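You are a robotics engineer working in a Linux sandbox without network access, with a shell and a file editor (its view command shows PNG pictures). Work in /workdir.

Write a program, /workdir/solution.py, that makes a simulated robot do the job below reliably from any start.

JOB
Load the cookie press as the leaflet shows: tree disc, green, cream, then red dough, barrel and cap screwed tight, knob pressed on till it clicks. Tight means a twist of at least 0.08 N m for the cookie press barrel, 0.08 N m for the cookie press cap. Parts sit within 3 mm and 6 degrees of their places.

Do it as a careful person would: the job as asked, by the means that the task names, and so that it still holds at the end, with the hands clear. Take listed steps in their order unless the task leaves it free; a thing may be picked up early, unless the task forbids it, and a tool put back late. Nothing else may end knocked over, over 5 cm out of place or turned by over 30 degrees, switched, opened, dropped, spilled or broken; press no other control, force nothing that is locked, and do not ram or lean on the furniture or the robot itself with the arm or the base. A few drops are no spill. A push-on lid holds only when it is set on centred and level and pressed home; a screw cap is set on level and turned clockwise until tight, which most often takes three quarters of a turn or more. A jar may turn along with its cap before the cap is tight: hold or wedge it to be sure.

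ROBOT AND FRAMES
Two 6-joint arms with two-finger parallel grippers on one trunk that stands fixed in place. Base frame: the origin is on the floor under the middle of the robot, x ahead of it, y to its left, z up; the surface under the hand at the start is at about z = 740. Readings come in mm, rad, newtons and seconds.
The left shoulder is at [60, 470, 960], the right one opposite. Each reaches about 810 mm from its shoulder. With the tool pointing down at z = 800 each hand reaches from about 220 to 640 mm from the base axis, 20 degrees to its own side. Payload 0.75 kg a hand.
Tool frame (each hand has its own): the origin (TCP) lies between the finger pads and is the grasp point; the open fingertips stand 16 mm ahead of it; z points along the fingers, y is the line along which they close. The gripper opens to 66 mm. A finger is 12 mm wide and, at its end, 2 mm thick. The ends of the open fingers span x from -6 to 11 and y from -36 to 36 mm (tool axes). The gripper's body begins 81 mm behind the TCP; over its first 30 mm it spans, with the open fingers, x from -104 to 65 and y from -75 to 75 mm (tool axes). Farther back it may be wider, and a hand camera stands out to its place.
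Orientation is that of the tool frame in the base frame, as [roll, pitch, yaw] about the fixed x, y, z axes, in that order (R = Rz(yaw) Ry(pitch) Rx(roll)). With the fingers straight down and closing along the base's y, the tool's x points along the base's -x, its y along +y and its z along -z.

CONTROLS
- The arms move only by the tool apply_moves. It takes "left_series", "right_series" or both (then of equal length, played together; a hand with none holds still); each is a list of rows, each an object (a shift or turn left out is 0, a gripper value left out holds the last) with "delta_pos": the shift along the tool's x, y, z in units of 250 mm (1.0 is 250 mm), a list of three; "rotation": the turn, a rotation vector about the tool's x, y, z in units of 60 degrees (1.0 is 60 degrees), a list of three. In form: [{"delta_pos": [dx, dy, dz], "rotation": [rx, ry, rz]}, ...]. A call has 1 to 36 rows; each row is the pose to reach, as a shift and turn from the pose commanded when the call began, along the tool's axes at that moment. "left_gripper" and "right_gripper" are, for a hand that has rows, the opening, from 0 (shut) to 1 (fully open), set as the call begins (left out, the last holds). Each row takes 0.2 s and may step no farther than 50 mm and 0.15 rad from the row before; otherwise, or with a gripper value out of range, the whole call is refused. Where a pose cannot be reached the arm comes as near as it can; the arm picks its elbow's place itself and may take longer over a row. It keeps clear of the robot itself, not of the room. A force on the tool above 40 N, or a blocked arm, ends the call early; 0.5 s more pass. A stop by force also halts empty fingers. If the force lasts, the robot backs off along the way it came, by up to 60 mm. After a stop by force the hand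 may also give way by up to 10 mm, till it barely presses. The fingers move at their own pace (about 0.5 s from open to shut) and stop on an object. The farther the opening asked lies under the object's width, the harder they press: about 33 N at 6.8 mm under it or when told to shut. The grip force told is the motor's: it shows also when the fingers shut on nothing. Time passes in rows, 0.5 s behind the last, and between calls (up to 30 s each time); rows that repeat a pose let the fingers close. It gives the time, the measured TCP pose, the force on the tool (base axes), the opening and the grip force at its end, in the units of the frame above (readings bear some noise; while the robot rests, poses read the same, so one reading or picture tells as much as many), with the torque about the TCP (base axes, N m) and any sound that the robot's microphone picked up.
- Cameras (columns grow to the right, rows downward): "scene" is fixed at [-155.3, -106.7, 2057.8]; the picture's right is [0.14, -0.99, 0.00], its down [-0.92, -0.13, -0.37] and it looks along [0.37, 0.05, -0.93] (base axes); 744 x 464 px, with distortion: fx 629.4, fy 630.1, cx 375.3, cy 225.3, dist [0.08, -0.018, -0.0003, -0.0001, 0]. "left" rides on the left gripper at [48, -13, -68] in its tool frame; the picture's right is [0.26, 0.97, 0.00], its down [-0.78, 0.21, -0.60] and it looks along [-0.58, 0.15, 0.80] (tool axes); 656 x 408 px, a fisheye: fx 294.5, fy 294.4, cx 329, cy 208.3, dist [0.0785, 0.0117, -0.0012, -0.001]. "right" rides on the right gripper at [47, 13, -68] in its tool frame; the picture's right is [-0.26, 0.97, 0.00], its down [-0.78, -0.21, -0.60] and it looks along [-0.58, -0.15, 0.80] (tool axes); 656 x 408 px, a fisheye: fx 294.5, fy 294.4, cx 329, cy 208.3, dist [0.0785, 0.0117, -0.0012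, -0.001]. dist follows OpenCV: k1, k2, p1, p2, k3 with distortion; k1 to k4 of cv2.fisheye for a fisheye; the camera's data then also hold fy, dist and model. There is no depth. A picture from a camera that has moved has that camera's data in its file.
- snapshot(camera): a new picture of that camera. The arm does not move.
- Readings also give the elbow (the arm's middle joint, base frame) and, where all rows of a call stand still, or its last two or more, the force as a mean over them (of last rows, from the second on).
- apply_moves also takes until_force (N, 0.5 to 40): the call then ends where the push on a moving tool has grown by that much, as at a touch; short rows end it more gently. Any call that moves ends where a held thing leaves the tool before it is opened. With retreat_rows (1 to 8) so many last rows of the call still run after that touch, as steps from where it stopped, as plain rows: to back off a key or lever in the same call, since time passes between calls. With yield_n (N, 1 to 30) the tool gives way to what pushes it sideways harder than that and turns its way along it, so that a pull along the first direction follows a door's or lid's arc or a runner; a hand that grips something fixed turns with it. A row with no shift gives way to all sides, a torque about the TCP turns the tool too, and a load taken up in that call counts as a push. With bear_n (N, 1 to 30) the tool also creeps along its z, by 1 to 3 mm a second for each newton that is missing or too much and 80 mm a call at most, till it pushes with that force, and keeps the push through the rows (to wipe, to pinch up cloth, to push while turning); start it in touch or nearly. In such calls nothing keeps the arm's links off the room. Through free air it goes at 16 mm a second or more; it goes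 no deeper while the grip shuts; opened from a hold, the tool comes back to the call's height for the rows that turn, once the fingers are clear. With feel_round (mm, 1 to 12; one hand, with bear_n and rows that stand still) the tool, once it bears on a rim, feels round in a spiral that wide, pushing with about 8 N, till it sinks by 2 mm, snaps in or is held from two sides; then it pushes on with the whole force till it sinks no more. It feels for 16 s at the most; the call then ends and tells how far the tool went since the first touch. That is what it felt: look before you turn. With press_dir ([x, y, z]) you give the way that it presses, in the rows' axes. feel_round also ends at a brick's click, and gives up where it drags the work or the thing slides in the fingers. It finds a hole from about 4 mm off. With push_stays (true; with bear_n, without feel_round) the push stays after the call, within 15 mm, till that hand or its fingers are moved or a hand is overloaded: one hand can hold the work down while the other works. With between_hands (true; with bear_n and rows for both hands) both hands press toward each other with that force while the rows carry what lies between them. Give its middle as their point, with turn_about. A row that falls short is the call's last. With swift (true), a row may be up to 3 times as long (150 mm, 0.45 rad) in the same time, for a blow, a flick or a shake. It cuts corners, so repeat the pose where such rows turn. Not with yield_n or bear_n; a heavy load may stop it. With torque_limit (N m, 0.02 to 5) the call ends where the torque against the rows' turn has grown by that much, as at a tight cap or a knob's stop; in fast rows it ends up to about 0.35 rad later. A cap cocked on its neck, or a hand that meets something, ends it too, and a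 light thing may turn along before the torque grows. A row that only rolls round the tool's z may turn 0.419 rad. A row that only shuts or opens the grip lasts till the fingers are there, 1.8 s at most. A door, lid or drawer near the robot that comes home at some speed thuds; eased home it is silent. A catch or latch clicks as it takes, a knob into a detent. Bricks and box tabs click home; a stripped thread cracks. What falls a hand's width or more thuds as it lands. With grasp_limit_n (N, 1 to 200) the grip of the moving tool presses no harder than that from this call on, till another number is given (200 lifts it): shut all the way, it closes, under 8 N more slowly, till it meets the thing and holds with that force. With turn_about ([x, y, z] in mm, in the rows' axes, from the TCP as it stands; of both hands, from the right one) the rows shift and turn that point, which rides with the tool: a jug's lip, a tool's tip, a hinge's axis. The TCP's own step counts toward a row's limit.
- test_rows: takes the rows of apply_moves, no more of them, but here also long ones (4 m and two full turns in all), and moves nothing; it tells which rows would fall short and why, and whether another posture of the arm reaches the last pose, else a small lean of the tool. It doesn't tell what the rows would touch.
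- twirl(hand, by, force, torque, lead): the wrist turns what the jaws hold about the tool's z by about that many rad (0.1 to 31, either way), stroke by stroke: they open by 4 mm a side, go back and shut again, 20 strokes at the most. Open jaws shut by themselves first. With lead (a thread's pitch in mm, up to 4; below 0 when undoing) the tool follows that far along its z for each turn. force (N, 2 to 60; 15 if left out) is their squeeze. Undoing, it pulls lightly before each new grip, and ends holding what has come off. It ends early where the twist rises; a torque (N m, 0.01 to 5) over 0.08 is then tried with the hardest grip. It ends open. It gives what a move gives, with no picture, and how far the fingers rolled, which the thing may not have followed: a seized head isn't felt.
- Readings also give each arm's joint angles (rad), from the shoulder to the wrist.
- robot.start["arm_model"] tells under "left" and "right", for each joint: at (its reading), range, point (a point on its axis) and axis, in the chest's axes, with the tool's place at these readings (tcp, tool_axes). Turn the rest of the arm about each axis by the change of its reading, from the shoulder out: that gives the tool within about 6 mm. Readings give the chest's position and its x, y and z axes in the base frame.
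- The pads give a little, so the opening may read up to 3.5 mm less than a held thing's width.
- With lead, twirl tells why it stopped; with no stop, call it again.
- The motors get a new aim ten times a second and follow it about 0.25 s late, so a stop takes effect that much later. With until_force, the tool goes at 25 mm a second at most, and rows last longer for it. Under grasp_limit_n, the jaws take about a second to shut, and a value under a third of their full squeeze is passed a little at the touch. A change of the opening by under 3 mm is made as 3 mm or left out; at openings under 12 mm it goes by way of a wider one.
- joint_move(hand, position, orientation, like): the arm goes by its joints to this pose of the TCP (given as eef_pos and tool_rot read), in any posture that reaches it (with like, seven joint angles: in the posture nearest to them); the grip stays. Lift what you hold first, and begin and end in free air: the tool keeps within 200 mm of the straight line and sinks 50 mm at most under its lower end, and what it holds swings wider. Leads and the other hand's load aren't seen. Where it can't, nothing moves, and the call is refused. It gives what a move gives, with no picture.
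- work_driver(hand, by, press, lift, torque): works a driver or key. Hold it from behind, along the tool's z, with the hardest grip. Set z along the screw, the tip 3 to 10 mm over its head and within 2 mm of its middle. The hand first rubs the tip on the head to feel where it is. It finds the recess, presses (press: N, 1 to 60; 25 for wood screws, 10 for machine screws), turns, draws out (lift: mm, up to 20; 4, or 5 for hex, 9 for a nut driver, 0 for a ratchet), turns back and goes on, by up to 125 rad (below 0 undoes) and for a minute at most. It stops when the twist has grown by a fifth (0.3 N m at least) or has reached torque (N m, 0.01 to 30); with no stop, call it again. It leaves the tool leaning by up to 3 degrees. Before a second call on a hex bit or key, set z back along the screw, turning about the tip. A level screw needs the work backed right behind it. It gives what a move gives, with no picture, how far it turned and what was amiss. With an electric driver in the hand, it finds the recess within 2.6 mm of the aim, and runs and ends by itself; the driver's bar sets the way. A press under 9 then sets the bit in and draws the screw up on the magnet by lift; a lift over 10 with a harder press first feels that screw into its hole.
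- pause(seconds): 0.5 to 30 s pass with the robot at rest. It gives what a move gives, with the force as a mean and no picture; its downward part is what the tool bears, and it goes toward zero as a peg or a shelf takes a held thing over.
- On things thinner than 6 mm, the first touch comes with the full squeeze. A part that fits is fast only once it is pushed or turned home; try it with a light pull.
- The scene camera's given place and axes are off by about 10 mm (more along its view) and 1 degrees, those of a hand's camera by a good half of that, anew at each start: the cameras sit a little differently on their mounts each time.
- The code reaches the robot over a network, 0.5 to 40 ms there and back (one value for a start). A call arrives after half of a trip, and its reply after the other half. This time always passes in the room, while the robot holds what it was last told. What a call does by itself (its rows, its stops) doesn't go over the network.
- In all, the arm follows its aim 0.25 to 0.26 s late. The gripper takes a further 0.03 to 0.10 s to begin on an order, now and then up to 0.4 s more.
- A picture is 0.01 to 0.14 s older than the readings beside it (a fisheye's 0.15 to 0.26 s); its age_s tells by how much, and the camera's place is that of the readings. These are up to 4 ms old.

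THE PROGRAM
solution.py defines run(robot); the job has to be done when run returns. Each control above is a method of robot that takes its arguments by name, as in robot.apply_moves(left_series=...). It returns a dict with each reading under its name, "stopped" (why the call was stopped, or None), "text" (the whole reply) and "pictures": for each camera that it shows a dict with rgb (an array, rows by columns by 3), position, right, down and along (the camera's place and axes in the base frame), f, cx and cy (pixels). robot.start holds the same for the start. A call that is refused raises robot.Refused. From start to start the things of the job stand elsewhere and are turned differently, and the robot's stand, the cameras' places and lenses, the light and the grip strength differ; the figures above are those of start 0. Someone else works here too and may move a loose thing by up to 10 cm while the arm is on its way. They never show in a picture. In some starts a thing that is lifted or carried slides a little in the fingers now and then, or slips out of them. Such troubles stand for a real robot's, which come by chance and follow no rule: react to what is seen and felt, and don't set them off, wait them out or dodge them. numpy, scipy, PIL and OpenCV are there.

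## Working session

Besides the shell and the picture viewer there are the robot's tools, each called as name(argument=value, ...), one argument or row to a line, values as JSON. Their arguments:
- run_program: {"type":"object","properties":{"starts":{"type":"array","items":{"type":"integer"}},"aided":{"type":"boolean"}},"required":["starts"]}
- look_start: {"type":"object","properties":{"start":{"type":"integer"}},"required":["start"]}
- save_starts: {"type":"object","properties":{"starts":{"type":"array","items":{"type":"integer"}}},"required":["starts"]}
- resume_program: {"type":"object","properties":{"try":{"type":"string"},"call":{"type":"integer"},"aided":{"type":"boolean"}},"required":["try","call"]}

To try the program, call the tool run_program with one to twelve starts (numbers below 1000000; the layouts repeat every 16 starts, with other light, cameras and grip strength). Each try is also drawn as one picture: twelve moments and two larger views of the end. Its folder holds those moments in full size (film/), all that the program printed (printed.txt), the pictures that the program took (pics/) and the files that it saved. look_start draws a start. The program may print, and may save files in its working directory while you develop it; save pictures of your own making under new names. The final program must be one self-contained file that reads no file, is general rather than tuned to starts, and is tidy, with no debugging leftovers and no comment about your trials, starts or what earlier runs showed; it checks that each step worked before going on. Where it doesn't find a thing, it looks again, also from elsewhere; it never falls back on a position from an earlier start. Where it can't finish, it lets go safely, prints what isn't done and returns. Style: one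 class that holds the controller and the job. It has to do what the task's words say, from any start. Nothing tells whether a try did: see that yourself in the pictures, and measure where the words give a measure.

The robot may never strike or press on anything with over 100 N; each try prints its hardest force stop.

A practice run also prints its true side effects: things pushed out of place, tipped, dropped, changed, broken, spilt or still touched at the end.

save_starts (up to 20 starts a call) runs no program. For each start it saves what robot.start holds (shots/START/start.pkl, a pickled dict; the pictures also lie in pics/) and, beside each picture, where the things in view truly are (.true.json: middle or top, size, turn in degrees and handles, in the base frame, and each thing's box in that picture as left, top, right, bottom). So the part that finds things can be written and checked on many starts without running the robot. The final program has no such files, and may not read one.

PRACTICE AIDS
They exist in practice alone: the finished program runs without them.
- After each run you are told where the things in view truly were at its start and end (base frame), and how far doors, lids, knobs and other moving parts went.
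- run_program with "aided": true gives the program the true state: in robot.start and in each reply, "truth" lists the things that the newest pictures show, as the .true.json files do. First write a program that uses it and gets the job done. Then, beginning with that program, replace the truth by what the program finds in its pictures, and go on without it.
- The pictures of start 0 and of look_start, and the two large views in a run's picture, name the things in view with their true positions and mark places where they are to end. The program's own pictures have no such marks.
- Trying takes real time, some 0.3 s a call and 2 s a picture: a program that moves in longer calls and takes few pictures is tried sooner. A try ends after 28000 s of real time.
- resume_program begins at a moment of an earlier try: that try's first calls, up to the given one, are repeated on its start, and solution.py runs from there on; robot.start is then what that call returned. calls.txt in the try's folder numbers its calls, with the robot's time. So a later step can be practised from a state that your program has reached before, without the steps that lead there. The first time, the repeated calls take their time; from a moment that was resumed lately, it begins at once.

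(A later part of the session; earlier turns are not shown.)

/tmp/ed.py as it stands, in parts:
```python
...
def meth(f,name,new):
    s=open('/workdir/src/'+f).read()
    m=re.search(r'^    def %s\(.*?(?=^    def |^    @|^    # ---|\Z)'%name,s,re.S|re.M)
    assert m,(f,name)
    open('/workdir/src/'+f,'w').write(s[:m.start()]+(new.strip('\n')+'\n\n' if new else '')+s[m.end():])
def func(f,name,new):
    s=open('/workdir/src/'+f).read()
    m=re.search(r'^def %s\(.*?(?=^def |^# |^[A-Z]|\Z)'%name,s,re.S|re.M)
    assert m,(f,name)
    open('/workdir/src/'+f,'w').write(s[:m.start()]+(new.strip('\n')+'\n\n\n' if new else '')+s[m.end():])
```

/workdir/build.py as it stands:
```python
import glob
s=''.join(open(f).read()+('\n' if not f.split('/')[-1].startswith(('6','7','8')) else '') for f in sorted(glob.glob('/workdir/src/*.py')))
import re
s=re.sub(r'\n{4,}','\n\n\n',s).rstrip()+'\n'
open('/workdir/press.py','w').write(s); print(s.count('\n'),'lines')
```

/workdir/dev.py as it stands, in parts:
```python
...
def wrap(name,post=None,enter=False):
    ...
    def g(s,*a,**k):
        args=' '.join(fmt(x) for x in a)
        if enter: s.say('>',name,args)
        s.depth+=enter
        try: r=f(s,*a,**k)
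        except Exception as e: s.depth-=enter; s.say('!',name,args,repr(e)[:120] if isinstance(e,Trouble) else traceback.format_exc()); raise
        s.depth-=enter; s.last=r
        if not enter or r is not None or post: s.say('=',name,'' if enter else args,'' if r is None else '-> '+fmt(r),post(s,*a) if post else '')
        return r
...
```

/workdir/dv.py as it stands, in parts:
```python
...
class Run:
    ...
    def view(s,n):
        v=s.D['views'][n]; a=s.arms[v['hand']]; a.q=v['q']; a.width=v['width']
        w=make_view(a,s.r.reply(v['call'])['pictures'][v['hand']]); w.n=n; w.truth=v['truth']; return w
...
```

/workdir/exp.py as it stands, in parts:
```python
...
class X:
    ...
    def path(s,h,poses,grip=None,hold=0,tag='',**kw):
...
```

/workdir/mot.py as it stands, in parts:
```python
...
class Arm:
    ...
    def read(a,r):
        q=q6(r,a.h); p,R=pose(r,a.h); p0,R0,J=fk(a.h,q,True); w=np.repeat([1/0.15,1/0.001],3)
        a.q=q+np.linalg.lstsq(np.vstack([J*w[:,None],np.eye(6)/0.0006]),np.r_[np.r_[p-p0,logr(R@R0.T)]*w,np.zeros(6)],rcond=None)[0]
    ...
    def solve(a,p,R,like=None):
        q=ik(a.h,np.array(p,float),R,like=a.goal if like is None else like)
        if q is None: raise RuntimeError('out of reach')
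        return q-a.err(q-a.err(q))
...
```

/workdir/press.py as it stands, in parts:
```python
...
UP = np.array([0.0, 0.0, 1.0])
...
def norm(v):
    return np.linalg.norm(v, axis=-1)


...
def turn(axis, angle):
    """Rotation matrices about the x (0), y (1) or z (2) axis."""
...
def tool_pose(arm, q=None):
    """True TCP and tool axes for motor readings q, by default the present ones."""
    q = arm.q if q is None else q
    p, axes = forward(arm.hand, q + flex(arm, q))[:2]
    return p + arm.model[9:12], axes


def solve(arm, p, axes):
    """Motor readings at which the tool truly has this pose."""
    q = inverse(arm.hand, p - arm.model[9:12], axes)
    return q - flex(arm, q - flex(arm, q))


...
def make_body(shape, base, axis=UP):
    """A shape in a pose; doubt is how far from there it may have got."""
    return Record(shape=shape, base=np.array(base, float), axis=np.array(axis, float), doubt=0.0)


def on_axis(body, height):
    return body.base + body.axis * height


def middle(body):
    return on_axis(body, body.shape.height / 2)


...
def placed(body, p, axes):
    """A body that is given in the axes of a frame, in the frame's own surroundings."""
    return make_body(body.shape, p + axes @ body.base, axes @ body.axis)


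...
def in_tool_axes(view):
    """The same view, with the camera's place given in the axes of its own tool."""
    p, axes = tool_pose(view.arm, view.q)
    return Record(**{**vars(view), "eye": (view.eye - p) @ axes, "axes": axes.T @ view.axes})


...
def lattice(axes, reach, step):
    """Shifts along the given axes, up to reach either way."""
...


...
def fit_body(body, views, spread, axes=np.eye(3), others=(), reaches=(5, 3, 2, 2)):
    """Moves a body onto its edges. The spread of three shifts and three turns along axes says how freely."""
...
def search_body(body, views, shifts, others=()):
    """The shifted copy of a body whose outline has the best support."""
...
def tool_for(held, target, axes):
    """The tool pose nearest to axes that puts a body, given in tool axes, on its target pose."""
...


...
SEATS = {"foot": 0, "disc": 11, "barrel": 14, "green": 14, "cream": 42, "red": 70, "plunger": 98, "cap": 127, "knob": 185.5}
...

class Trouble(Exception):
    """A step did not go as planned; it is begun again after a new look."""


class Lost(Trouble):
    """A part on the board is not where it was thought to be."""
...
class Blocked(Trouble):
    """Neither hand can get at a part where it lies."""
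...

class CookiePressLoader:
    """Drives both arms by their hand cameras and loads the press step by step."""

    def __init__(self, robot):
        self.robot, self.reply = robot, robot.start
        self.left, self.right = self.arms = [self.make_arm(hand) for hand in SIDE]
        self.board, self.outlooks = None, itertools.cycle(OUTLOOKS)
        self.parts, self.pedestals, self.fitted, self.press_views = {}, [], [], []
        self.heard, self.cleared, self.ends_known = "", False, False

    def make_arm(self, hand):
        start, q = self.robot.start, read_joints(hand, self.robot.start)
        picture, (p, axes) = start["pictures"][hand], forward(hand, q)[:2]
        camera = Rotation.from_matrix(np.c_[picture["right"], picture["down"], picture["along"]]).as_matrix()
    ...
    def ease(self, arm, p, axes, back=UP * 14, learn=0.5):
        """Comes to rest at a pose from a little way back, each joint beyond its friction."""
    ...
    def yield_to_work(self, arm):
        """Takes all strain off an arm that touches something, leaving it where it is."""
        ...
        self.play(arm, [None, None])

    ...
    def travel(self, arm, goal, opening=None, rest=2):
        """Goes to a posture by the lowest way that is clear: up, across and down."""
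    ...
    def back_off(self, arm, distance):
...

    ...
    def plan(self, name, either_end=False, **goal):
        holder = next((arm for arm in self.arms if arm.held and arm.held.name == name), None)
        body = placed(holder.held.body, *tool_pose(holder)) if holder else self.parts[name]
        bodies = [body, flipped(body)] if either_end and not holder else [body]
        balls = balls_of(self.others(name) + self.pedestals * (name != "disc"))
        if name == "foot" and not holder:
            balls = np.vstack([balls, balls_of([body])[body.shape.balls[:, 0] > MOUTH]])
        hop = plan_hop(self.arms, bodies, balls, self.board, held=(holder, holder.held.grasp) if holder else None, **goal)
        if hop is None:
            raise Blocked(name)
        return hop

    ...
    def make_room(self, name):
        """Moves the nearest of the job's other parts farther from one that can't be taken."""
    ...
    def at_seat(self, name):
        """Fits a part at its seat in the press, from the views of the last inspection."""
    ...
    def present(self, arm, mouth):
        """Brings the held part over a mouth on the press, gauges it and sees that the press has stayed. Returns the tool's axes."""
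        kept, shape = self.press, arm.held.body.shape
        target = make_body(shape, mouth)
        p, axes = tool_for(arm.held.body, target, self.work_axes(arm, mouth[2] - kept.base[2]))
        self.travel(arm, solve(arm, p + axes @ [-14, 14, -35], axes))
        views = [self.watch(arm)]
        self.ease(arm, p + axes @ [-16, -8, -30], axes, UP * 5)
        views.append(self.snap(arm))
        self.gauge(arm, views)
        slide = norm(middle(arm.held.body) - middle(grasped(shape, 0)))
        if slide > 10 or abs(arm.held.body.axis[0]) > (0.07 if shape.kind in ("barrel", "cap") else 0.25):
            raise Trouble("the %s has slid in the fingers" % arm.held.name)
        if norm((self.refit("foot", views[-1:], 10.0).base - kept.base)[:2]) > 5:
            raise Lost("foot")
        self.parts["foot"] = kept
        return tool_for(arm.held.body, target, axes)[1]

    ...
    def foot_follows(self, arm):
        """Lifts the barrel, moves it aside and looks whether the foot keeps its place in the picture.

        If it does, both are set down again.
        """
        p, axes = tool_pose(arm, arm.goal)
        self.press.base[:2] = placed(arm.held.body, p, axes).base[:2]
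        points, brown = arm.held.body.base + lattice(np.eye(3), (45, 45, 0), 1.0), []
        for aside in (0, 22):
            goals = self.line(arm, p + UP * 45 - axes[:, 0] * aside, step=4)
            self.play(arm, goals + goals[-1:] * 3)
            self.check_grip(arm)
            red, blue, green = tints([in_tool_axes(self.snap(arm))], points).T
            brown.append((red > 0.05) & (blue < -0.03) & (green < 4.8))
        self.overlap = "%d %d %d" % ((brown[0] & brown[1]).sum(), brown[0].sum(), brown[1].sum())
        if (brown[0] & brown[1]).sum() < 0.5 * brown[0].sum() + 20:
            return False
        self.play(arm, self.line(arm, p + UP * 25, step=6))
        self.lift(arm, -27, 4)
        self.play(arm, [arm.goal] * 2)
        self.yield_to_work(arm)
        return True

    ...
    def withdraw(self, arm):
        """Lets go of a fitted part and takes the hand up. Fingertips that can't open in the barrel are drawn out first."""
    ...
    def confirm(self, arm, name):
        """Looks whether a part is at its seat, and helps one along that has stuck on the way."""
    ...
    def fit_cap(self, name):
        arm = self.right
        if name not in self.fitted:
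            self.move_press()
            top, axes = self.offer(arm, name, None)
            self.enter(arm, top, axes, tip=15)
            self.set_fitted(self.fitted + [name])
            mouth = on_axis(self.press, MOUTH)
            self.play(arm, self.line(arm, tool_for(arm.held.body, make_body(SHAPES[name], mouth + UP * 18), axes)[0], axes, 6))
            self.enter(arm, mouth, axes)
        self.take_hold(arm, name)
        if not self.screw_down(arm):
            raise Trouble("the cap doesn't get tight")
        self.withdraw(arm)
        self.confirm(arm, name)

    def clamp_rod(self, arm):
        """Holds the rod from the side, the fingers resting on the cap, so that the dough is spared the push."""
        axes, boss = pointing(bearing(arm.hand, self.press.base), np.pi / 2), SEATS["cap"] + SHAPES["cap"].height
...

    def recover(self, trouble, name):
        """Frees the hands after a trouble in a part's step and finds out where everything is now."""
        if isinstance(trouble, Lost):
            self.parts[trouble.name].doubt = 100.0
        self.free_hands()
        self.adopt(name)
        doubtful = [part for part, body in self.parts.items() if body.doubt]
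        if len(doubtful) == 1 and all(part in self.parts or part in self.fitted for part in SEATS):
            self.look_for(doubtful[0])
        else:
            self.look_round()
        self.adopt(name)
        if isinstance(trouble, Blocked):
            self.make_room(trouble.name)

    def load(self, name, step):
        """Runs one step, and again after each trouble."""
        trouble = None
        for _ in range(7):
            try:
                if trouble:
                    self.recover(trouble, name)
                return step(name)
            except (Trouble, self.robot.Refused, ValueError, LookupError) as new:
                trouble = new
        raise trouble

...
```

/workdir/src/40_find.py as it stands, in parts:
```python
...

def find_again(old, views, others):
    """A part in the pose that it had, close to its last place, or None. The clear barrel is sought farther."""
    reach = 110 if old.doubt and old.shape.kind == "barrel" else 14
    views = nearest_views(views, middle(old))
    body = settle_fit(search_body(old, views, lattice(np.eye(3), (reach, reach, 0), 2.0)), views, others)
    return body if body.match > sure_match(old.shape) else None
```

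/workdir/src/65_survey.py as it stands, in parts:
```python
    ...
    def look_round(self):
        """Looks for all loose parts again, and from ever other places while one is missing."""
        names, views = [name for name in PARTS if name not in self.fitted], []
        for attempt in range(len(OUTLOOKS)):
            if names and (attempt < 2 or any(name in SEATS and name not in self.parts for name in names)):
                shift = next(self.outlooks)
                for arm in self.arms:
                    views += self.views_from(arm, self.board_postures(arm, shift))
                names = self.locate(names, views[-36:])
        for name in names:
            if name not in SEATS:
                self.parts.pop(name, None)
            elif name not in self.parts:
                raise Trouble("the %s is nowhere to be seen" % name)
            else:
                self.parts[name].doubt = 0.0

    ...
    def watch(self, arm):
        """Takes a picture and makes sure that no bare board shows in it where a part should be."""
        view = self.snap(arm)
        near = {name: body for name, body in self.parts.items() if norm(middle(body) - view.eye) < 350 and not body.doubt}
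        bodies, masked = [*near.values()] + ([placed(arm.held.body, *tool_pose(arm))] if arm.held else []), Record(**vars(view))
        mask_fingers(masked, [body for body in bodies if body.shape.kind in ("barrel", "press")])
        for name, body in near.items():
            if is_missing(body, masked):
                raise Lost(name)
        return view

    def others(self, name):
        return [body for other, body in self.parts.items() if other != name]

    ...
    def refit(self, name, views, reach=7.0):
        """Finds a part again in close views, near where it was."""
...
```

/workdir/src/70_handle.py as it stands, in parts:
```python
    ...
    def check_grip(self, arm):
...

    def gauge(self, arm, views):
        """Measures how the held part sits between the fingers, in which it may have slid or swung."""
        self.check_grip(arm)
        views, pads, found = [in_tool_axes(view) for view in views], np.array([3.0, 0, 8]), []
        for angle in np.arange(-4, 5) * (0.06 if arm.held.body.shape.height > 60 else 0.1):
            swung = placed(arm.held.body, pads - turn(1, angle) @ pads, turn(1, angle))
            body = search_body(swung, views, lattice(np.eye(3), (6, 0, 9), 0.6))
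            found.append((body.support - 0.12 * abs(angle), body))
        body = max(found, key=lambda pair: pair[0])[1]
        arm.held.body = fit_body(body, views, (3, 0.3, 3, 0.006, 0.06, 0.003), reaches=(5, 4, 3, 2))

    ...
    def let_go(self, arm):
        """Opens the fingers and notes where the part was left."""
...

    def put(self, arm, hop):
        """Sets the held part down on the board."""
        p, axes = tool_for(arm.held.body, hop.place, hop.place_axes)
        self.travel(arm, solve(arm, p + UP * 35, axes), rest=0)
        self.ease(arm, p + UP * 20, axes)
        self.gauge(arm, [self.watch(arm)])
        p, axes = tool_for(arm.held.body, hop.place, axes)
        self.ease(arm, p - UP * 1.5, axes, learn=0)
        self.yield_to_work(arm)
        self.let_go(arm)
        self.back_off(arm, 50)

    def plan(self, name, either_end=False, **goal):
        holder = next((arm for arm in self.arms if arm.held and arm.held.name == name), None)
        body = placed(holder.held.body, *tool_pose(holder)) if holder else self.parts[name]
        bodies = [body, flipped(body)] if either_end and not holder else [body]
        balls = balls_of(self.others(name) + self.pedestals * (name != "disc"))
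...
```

```bash
cd /workdir; cat > /tmp/e5.py <<'E'
import sys; sys.path.insert(0,'/tmp'); from ed import *
meth('70_handle.py','gauge','''
    def gauge(self, arm, views):
        """Measures how the held part sits between the fingers, in which it may have slid or swung."""
        self.check_grip(arm)
        arm.held.body = find_in_hand(arm.held.body, [in_tool_axes(view) for view in views])
''')
sub('40_find.py','''def find_again(''','''def find_in_hand(old, views):
    """A held body near its last pose in tool axes. A long one that doesn't fit there is also sought along its axis."""
    long, pads, best = old.shape.height > 60, np.array([3.0, 0, 8]), None
    for slide in (0, 15, -15, 30, -30) if long else (0,):
        slid, found = make_body(old.shape, on_axis(old, slide), old.axis), []
        for angle in np.arange(-4, 5) * (0.06 if long else 0.1):
            swung = placed(slid, pads - turn(1, angle) @ pads, turn(1, angle))
            body = search_body(swung, views, lattice(np.eye(3), (6, 0, 9), 0.6))
            found.append((body.support - 0.12 * abs(angle), body))
        body = fit_body(max(found, key=lambda pair: pair[0])[1], views, (3, 0.3, 3, 0.006, 0.06, 0.003), reaches=(5, 4, 3, 2))
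        if best is None or body.match > best.match + 0.07:
            best = body
        if best.match > 0.5:
            break
    return best


def find_again(''')
meth('70_handle.py','put','''
    def put(self, arm, hop):
        """Sets the held part down on the board, going no lower once the arm is held up."""
        p, axes = tool_for(arm.held.body, hop.place, hop.place_axes)
        self.travel(arm, solve(arm, p + UP * 35, axes), rest=0)
        self.ease(arm, p + UP * 20, axes)
        self.gauge(arm, [self.watch(arm)])
        p, axes = tool_for(arm.held.body, hop.place, axes)
        for height in (9, -1.5):
            self.ease(arm, p + UP * height, axes, UP * 10, learn=0)
            if tool_pose(arm)[0][2] > p[2] + height + 8:
                break
        self.yield_to_work(arm)
        self.let_go(arm)
        self.back_off(arm, 50)
''')
E
python3 /tmp/e5.py; python3 build.py; cat > /tmp/t33.py <<'E'
from dv import *
import re
for d in sorted(glob.glob('runs/0[45][09]_start*'))[8:][int(sys.argv[1])::2]:
    try: R=Run(d)
    except Exception: continue
    L=open(d+'/log.txt').read().splitlines(); out=[]
    for f in R.fits:
        if not f['who'].startswith('gauge') or f['body'].shape.height<60: continue
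        V=[in_tool_axes(R.view(n)) for n in f['views']]
        i=[k for k,l in enumerate(L) if '= gauge' in l and '[v%d'%f['views'][0] in l][0]
        tl=[l for l in L[i-4:i] if 'truth in hand' in l]
        t=np.array(re.search(r'\[(.*)\]',tl[-1]).group(1).split(),float) if tl else np.full(3,np.nan)
        b=find_in_hand(f['body'],V); e0,e1=norm(middle(f['result'])-t),norm(middle(b)-t)
        out.append('%.2f'%b.match if max(e0,e1)<7 and abs(e0-e1)<1.5 else '[v%d %s e%.0f m%.2f -> e%.0f m%.2f]'%(f['views'][0],b.shape.kind,e0,f['match'],e1,b.match))
    print(d[-8:],*out,flush=True)
E
(./py /tmp/t33.py 0 > /tmp/o0.txt 2>&1 &  ./py /tmp/t33.py 1 > /tmp/o1.txt 2>&1; wait); cat /tmp/o0.txt /tmp/o1.txt; grep -h -B1 -A2 '> put' runs/050_start*/log.txt | grep ease | awk '{print $NF}' | tr -d ']' | sort -n | tr '\n' ' '
```

```text
1857 lines
start100 0.56 0.49 [v47 press e44 m0.39 -> e53 m0.37] [v98 press e55 m0.58 -> e55 m0.58] 0.77
start102 0.50 0.46 0.43 0.54 0.36 0.44 [v67 press e56 m0.63 -> e56 m0.63] 0.67 0.73
start104 0.48 0.52 0.57 0.52 [v62 barrel e7 m0.53 -> e7 m0.53] 0.54 [v79 press e56 m0.59 -> e56 m0.59] 0.76
start106
start108 0.45 0.48 0.60 0.55 [v52 barrel e3 m0.58 -> e10 m0.60] 0.52 [v61 press e55 m0.58 -> e55 m0.58] 0.76
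_start98 0.63 0.49 [v56 press e56 m0.56 -> e56 m0.57] 0.67 0.79
start106 0.53 0.48 [v45 barrel e8 m0.41 -> e8 m0.41] 0.54 [v54 barrel e14 m0.31 -> e10 m0.38] 0.47 [v66 press e73 m0.54 -> e73 m0.54] 0.59 0.79
start110 0.32 0.50 [v48 press e50 m0.40 -> e47 m0.43] 0.56 0.73
start112 0.43 0.51 0.59 0.47 [v55 barrel e4 m0.44 -> e14 m0.59] 0.49 [v64 press e55 m0.58 -> e56 m0.59] 0.78
start114 0.38 0.50 0.43 [v50 press e56 m0.50 -> e56 m0.50] 0.64 0.76
start116 0.21 0.47 [v47 press e54 m0.44 -> e54 m0.44] 0.78
start118 0.48 0.47 0.60 0.57 0.58 0.37 [v121 press e56 m0.62 -> e56 m0.62] 0.64 0.76
start101 0.53 0.42 [v50 press e54 m0.55 -> e54 m0.56] 0.64 0.73
start103 0.47 0.52 [v43 barrel e2 m0.51 -> e10 m0.61] 0.69 0.53 0.54 [v61 press e55 m0.56 -> e55 m0.56] 0.76
start105 0.52 0.53 [v45 barrel e2 m0.62 -> e12 m0.59] 0.61 [v54 barrel e7 m0.36 -> e16 m0.45] 0.52 [v63 press e55 m0.59 -> e55 m0.59] 0.77
start107 0.51 0.58 [v45 press e57 m0.48 -> e57 m0.48] 0.80
_start97 0.54 0.56 [v50 press e56 m0.55 -> e56 m0.55] 0.77
_start99 0.49 0.51 [v44 press e58 m0.47 -> e58 m0.54] 0.60 0.76 0.71 0.76
start109 0.52 0.47 0.60 0.50 [v51 barrel e17 m0.36 -> e13 m0.41] 0.46 [v60 press e52 m0.34 -> e57 m0.43] 0.66 0.76
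start111 0.46 [v39 barrel e11 m0.47 -> e11 m0.47] 0.53 0.48 [v71 press e55 m0.53 -> e56 m0.47] 0.66 0.73
start113 0.45 0.55 [v50 press e56 m0.51 -> e56 m0.51] 0.81
start115 0.50 0.52 [v44 press e58 m0.41 -> e58 m0.41] 0.55 0.76
start117 0.55 0.45 [v71 press e55 m0.49 -> e55 m0.49] 0.73 0.74
start119 0.33 0.47 0.42 0.68 [v52 barrel e36 m0.37 -> e36 m0.38] [v53 barrel e22 m0.33 -> e3 m0.43] [v54 barrel e14 m0.26 -> e15 m0.29] 0.46 0.51 0.39 [v110 press e55 m0.53 -> e56 m0.52] 0.74
-4.2 -3.6 -3.5 -3.1 -3.1 -2.8 -2.7 -2.6 -2.2 -2.1 -1.9 -1.9 -1.8 -1.6 -1.5 -1.5 -1.5 -1.4 -1.4 -1.3 -1.3 -1.2 -1.2 -1.2 -1.2 -1.1 -0.8 -0.8 -0.8 -0.8 -0.7 -0.6 -0.6 -0.6 -0.6 -0.6 -0.4 -0.4 -0.4 -0.4 -0.4 -0.4 -0.3 -0.3 -0.2 -0.2 -0.2 -0.1 -0.1         0.1 0.1 0.2 0.3 0.5 0.5 0.6 0.7 0.7 0.7 0.9 0.9 1.1 1.2 1.3 1.3 1.3 1.6 1.7 1.7 1.7 1.8 2.2 3.4 3.8 11.9 
```

```bash
cd /workdir; cat > /tmp/e6.py <<'E'
import sys; sys.path.insert(0,'/tmp'); from ed import *
func('40_find.py','find_in_hand','')
meth('70_handle.py','gauge','''
    def gauge(self, arm, views):
        """Measures how the held part sits between the fingers, in which it may have slid or swung."""
        self.check_grip(arm)
        views, pads, found = [in_tool_axes(view) for view in views], np.array([3.0, 0, 8]), []
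        for angle in np.arange(-4, 5) * (0.06 if arm.held.body.shape.height > 60 else 0.1):
            swung = placed(arm.held.body, pads - turn(1, angle) @ pads, turn(1, angle))
            body = search_body(swung, views, lattice(np.eye(3), (6, 0, 9), 0.6))
            found.append((body.support - 0.12 * abs(angle), body))
        body = max(found, key=lambda pair: pair[0])[1]
        arm.held.body = fit_body(body, views, (3, 0.3, 3, 0.006, 0.06, 0.003), reaches=(5, 4, 3, 2))
''')
sub('70_handle.py','''            self.ease(arm, p + UP * height, axes, UP * 10, learn=0)
            if tool_pose(arm)[0][2] > p[2] + height + 8:
                break
''','''            if tool_pose(arm)[0][2] < tool_pose(arm, arm.goal)[0][2] + 6.5:
                self.ease(arm, p + UP * height, axes, UP * 10, learn=0)
''')
E
python3 /tmp/e6.py; python3 build.py; grep -h 'bear right\|HEARD.*snap' runs/050_start11[0-5]/log.txt | cut -c1-100 | sed 's/^ *\([0-9]*\) *[0-9.]* */\1 /' | awk '/snap/{print prev; print} {prev=$0}'; for s in 110 114 118; do grep 'twist\|screw_down' runs/050_start$s/log.txt | awk '/twist/{printf "%s ", $5} /= screw/{print ""}'; done
```

```text
1845 lines
533 = bear right 16  z 934.9 F [0.5, -1.6, 14.8]
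534 HEARD heard: snap
619 = bear right 16  z 935.7 F [3.4, 2.9, 19.9]
620 HEARD heard: snap
593 = bear right 8  z 935.6 F [0.0, 0.0, 10.2]
594 HEARD heard: snap
516 = bear right 16  z 934.2 F [5.2, 6.7, 17.6]
517 HEARD heard: snap
516 = bear right 12  z 934.7 F [3.4, 5.4, 19.5]
517 HEARD heard: snap
505 = bear right 12  z 937.2 F [1.3, 4.7, 11.2]
506 HEARD heard: snap
1 5 2 -2 4 3 -2 4 5 5 5 3 4 10 29 22 20 
6 7 6 4 5 7 5 4 5 6 4 6 8 10 31 31 31 
11 9 3 6 7 4 3 7 5 2 8 6 6 11 31 27 26 
-5 -4 -2 -4 -2 -3 -4 2 1 -1 -0 3 -0 -3 24 34 32 
15 16 17 23 25 21 17 
7 8 0 6 8 2 6 5 1 2 12 2 -2 4 29 39 33 
5 9 5 4 3 2 3 2 -4 3 7 1 3 2 27 32 33 
```

```bash
cd /workdir; for n in disc plunger cap knob; do echo $n; grep -h "at_seat $n" runs/049*/log.txt runs/050*/log.txt | sed 's/.* t\([0-9.]*\) m\([0-9.]*\) rise \(.*\)/\3\/\2/' | uniq | tr '\n' ' '; echo; done; for d in runs/050*; do awk '/> fit_cap/{on=1} on&&/= bear right/{printf "%s ", $8} on&&/twist/{z=$7} on&&/= screw_down/{print "->",z; on=0}' $d/log.txt; done; awk 'length>120' press.py | wc -l; awk 'length>130' press.py | wc -l
```

```text
disc
1.7/0.57 1.2/0.57 1.3/0.46 1.2/0.59 1.9/0.67 1.0/0.65 1.1/0.53 0.8/0.67 1.1/0.71 1.6/0.70 1.6/0.65 1.6/0.63 1.4/0.60 1.6/0.61 1.3/0.62 1.7/0.46 0.8/0.64 0.9/0.69 1.5/0.61 1.2/0.60 1.8/0.62 1.6/0.55 2.1/0.47 1.0/0.61 1.3/0.60 2.1/0.48 1.1/0.57 1.6/0.56 1.5/0.63 1.4/0.59 1.4/0.58 1.2/0.56 
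plunger
1.0/0.73 0.5/0.59 -0.3/0.79 0.6/0.56 0.1/0.74 0.7/0.56 1.2/0.76 1.3/0.54 -0.5/0.67 0.2/0.73 3.2/0.57 0.1/0.64 1.1/0.53 1.1/0.73 1.9/0.57 -0.0/0.70 -0.6/0.59 -0.5/0.70 -0.4/0.49 -0.2/0.78 3.4/0.58 3.3/0.71 1.2/0.53 -0.0/0.72 0.3/0.55 1.2/0.79 1.5/0.52 0.6/0.76 2.5/0.55 -0.1/0.74 -0.0/0.51 0.5/0.79 1.2/0.64 -0.2/0.77 2.9/0.54 -0.3/0.73 0.0/0.62 3.4/0.76 1.2/0.48 0.9/0.75 0.7/0.49 0.2/0.78 3.4/0.53 0.5/0.77 0.0/0.49 0.5/0.74 3.6/0.50 
cap
-2.5/0.49 -2.1/0.55 -2.4/0.56 -2.6/0.51 -1.4/0.47 -3.6/0.54 -1.1/0.52 -4.6/0.53 0.1/0.65 -2.0/0.52 -2.9/0.50 -2.6/0.54 -1.1/0.53 -2.2/0.52 -1.7/0.57 -3.1/0.53 -2.6/0.54 -2.8/0.52 -3.9/0.52 -4.6/0.51 -1.2/0.51 -2.6/0.53 -1.1/0.52 
knob
1.5/0.52 1.6/0.59 2.0/0.66 3.2/0.49 2.7/0.63 2.0/0.60 1.7/0.59 1.8/0.65 0.8/0.53 1.5/0.56 1.1/0.58 2.2/0.62 2.1/0.67 2.5/0.68 1.6/0.51 2.1/0.52 2.0/0.65 2.6/0.65 1.6/0.54 1.7/0.58 2.0/0.61 2.7/0.64 2.5/0.57 
880.3 878.2 872.6 869.0 -> 867.5
880.9 879.9 877.3 874.3 -> 873.2
883.1 881.6 879.1 876.2 -> 874.4
883.1 882.3 878.0 876.2 -> 874.6
884.3 883.4 877.3 875.5 -> 873.1
882.2 880.9 878.0 873.3 -> 870.4
881.4 878.4 874.1 872.3 -> 870.6
884.8 882.1 876.6 869.8 -> 866.9
883.3 882.0 877.5 872.4 -> 870.7
883.7 882.5 879.3 876.3 -> 872.3
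882.8 881.1 877.7 873.3 -> 871.0
884.4 883.6 878.9 876.6 -> 876.2
45
4
```

```bash
cd /workdir; cp -r src /tmp/src_before_tidy; cat > /tmp/e7.py <<'E'
import sys,re,glob; sys.path.insert(0,'/tmp'); from ed import *
s=open('/workdir/src/60_motion.py').read()
s=s[:s.index('class Trouble')]+s[s.index('class CookiePressLoader'):]
s=s.replace('''    """Drives both arms by their hand cameras and loads the press step by step."""
''','''    """Drives both arms by their hand cameras and loads the press step by step.

    A step that doesn't go as planned raises RuntimeError and is begun again after a new look.
    """
''').replace('''self.heard, self.cleared, self.ends_known = "", False, False''','''self.heard, self.cleared, self.ends_known, self.blocked = "", False, False, None''')
open('/workdir/src/60_motion.py','w').write(s)
sub('65_survey.py','''    def others(self''','''    def lost(self, name):
        """Notes that a part has left its place, and returns the error to raise."""
        self.parts[name].doubt = 100.0
        return RuntimeError("the %s is not where it was" % name)

    def others(self''')
sub('70_handle.py','''            raise Blocked(name)
''','''            self.blocked = name
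            raise RuntimeError("there is no way to take the %s" % name)
''')
sub('75_fit.py','''        self.overlap = "%d %d %d" % ((brown[0] & brown[1]).sum(), brown[0].sum(), brown[1].sum())
''','')
sub('75_fit.py','''        if norm((self.refit("foot", views[-1:], 10.0).base - kept.base)[:2]) > 5:''','''        if norm((self.refit("foot", views[-1:], 10.0).base - kept.base)[:2]) > 5:''')
sub('80_job.py','''    def recover(self, trouble, name):''','''    def recover(self, name):''')
sub('80_job.py','''        if isinstance(trouble, Lost):
            self.parts[trouble.name].doubt = 100.0
''','''        blocked, self.blocked = self.blocked, None
''')
sub('80_job.py','''        if isinstance(trouble, Blocked):
            self.make_room(trouble.name)
''','''        if blocked:
            self.make_room(blocked)
''')
sub('80_job.py','self.recover(trouble, name)','self.recover(name)')
sub('80_job.py','''            raise Trouble("the cap doesn't get tight")
        self.withdraw(arm)
        self.confirm(arm, name)
''','''            raise Trouble("the cap doesn't get tight")
        self.withdraw(arm)
        self.confirm(arm, name)
        if self.at_seat(name).base[2] > on_axis(self.press, SEATS[name] + 3.5)[2]:
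            raise Trouble("the cap has not come down on the barrel")
''')
for f in glob.glob('/workdir/src/*.py'):
    s=open(f).read()
    s=s.replace('raise Trouble(','raise RuntimeError(').replace('raise Lost(','raise self.lost(').replace('except (Trouble,','except (RuntimeError,')
    open(f,'w').write(s)
E
python3 /tmp/e7.py; python3 build.py; grep -n 'Trouble\|Lost\|Blocked' press.py; sed -i 's/isinstance(e,Trouble)/isinstance(e,RuntimeError)/' dev.py; for f in src/*.py; do awk -v f=$(basename $f) 'length>120{print f": "$0}' $f; done
```

```text
1834 lines
1817:                print("Trouble in standing down: %s." % error)
20_shapes.py:     return Record(kind=kind, rims=np.array(rims), flanks=np.array(flanks).reshape(-1, 4), skin=skin, balls=np.array(balls),
20_shapes.py: FINGER_EDGES = [((18.5, 21.3, -31), (8.9, 2.03, 15.5), 0.2, 0.95, 16), ((8.9, 0.05, 15.5), (-0.74, 0, 15.3), 0.2, 0.8, 5),
30_camera.py:     return local[..., :2] * (angle * (1 + s * (k[0] + s * (k[1] + s * (k[2] + s * k[3])))) / r)[..., None] * view.f + view.c
30_camera.py:         points = corners[:, None, None] + (corners[None] - corners[:, None])[:, :, None] * np.linspace(0, 0.5, 4)[:, None]
30_camera.py:     seen = sample(view.free, pixels) > 0 if masked else (abs(pixels - view.c) < [width / 2 - 12, height / 2 - 12]).all(1)
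30_camera.py:     slopes = np.stack([((project(view, points + step) - pixels) * normals).sum(1) for step in np.eye(3) * 0.01], 1) * 100
30_camera.py:         step = np.linalg.solve(rows.T @ (rows * w[:, None]) + np.diag(stiffness), rows.T @ (w * offsets) - stiffness * drift)
30_camera.py:     """Rough place of the board, where its rectangle covers the most blue: x, y, yaw, and how far behind it the leaflet begins."""
30_camera.py:     grid = np.stack(np.meshgrid(np.arange(0, 1000, 10.0), np.arange(-800, 800, 10.0), BOARD_Z, indexing="ij"), -1)[:, :, 0]
40_find.py:     tilt = min(RESTS[body.shape.kind] + (np.pi,) * (body.shape.kind == "dough"), key=lambda t: abs(np.cos(t) - body.axis[2]))
40_find.py:         seen.append(np.where(sample(view.free, pixels)[..., None] > 0, sample(view.image, pixels) * view.arm.balance, np.inf))
40_find.py:     grid = np.stack(np.meshgrid(np.arange(-240, 208, 3.0), np.arange(-520, 520, 3.0), 767.0, indexing="ij"), -1)[:, :, 0]
40_find.py:     return sorted(views, key=lambda view: norm(view.eye - spot) + 1000 * (sample(view.free, project(view, spot)) == 0))[:6]
50_plan.py: HAND_BOXES = np.array([(-3, 10, 5, 16, 5, 0), (-11, 15, -15, 5, 13, 0), (-20, 21, -40, -15, 24, 0), (-45, 28, -75, -40, 32, 1),
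50_plan.py: # The hand as the spheres that the robot keeps from itself: x, y, z, radius, and the share of the opening that adds to y.
50_plan.py: # Grasps: the height on the part's axis, the tool's lean from that axis, and where that point lies in the tool's x and z.
50_plan.py:     return np.array([[*on_axis(body, z), r + body.doubt] for body in bodies for z, r in body.shape.balls]).reshape(-1, 4)
50_plan.py:     return np.minimum(z - np.where(on_board(board, points, -4), BOARD_Z, TABLE_Z), np.minimum(from_trunk(points) - 3, leaflet))
50_plan.py:         gap = np.minimum(gap, (from_trunk(p[:, None] + centres @ np.swapaxes(axes, 1, 2)) - HAND_BALLS[:, 3]).min(1) - 6)
50_plan.py:     """How awkward each tool pose is: for the joints, also when raised, by its tilt, for earlier stops and for lack of room."""
55_const.py: SURVEY = [(-60, 320, 0, 0, 0, 330), (100, 300, 0, 0.1, 0, 330), (0, 250, 0, 0, 1.5, 310), (-110, 170, 0.3, 0.15, 2.7, 330),
55_const.py:           (110, 130, 0.2, 0.2, 0, 330), (-60, 50, 0.3, 0, 0, 320), (60, 60, 1.0, 0.45, 0.9, 380), (-20, 180, 0.5, 0, -1.6, 310),
55_const.py: SEATS = {"foot": 0, "disc": 11, "barrel": 14, "green": 14, "cream": 42, "red": 70, "plunger": 98, "cap": 127, "knob": 185.5}
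60_motion.py:         return Record(hand=hand, q=q, goal=q, aim=None, way=np.zeros(6), trim=np.zeros(6), push=0.0, held=None, stops=[],
60_motion.py:             count = int(max(norm(p[1] - p[0]) / 42, max(norm(unrot(axes[0].T @ axes[1])), abs(aim - last).max()) / 0.13)) + 1
60_motion.py:             gap = min(gap, headroom(self.board, points).min() - size, (norm(points[:, None] - balls[:, :3]) - balls[:, 3]).min() - size)
60_motion.py:             routes.append((self.room_along(arm, crossing, balls), self.swing(arm, up) + crossing + self.swing(arm, goal, down)))
65_survey.py:         return self.viewpoints(arm, [(np.r_[self.board[:2] + shift + [ahead, -s * aside], BOARD_Z], s * azimuth, tilt, s * roll, distance)
65_survey.py:         """Confirms the named parts where they were, or else searches the views for them. Returns those not surely found."""
65_survey.py:         views = self.views_from(arm, self.viewpoints(arm, [(spot + heading(azimuth + angle) * 50, azimuth, 0.0, roll, 350)
65_survey.py:                                                            for angle, roll in ((0, 0), (1.6, 0.7), (3.1, 0), (-1.6, -0.7))]))
65_survey.py:         near = {name: body for name, body in self.parts.items() if norm(middle(body) - view.eye) < 350 and not body.doubt}
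65_survey.py:         bodies, masked = [*near.values()] + ([placed(arm.held.body, *tool_pose(arm))] if arm.held else []), Record(**vars(view))
70_handle.py:         hop = plan_hop(self.arms, bodies, balls, self.board, held=(holder, holder.held.grasp) if holder else None, **goal)
75_fit.py:         self.press.shape = make_shape("press" if "barrel" in names else "foot", rigid, [x for x in layers if x not in rigid])
75_fit.py:         """Measures the press with the empty hand from three places above it, above that height and above what leans on it."""
75_fit.py:             self.inspect(self.left if name in ("disc", "barrel") else self.right, SEATS[name] + SHAPES[PARTS[name][0]].height)
75_fit.py:         below = make_shape("foot", [("foot", 0)], [(PARTS[part][0], SEATS[part]) for part in self.fitted if part != name])
75_fit.py:         body = search_body(make_body(SHAPES[kind], seat), self.press_views, lattice(np.eye(3), (1.5, 1.5, 8), 0.75), screens)
75_fit.py:         """Brings the held part over a mouth on the press, gauges it and sees that the press has stayed. Returns the tool's axes."""
75_fit.py:         """Lets go of a fitted part and takes the hand up. Fingertips that can't open in the barrel are drawn out first."""
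80_job.py:         centre = on_axis(self.at_seat("plunger"), SHAPES["plunger"].height) if level is None else on_axis(self.press, level)
80_job.py:         if np.isfinite(self.station_for_loading(self.press.base + lattice(np.eye(3), (15, 15, 0), 15.0))).any() and self.cleared:
80_job.py:             self.play(arm, self.line(arm, tool_for(arm.held.body, make_body(SHAPES[name], mouth + UP * 18), axes)[0], axes, 6))
80_job.py:                 self.put(arm, self.plan(arm.held.name, spot_cost=lambda spots: np.minimum(station_cost(arm, spots, 770, 900), 1.5)))
```

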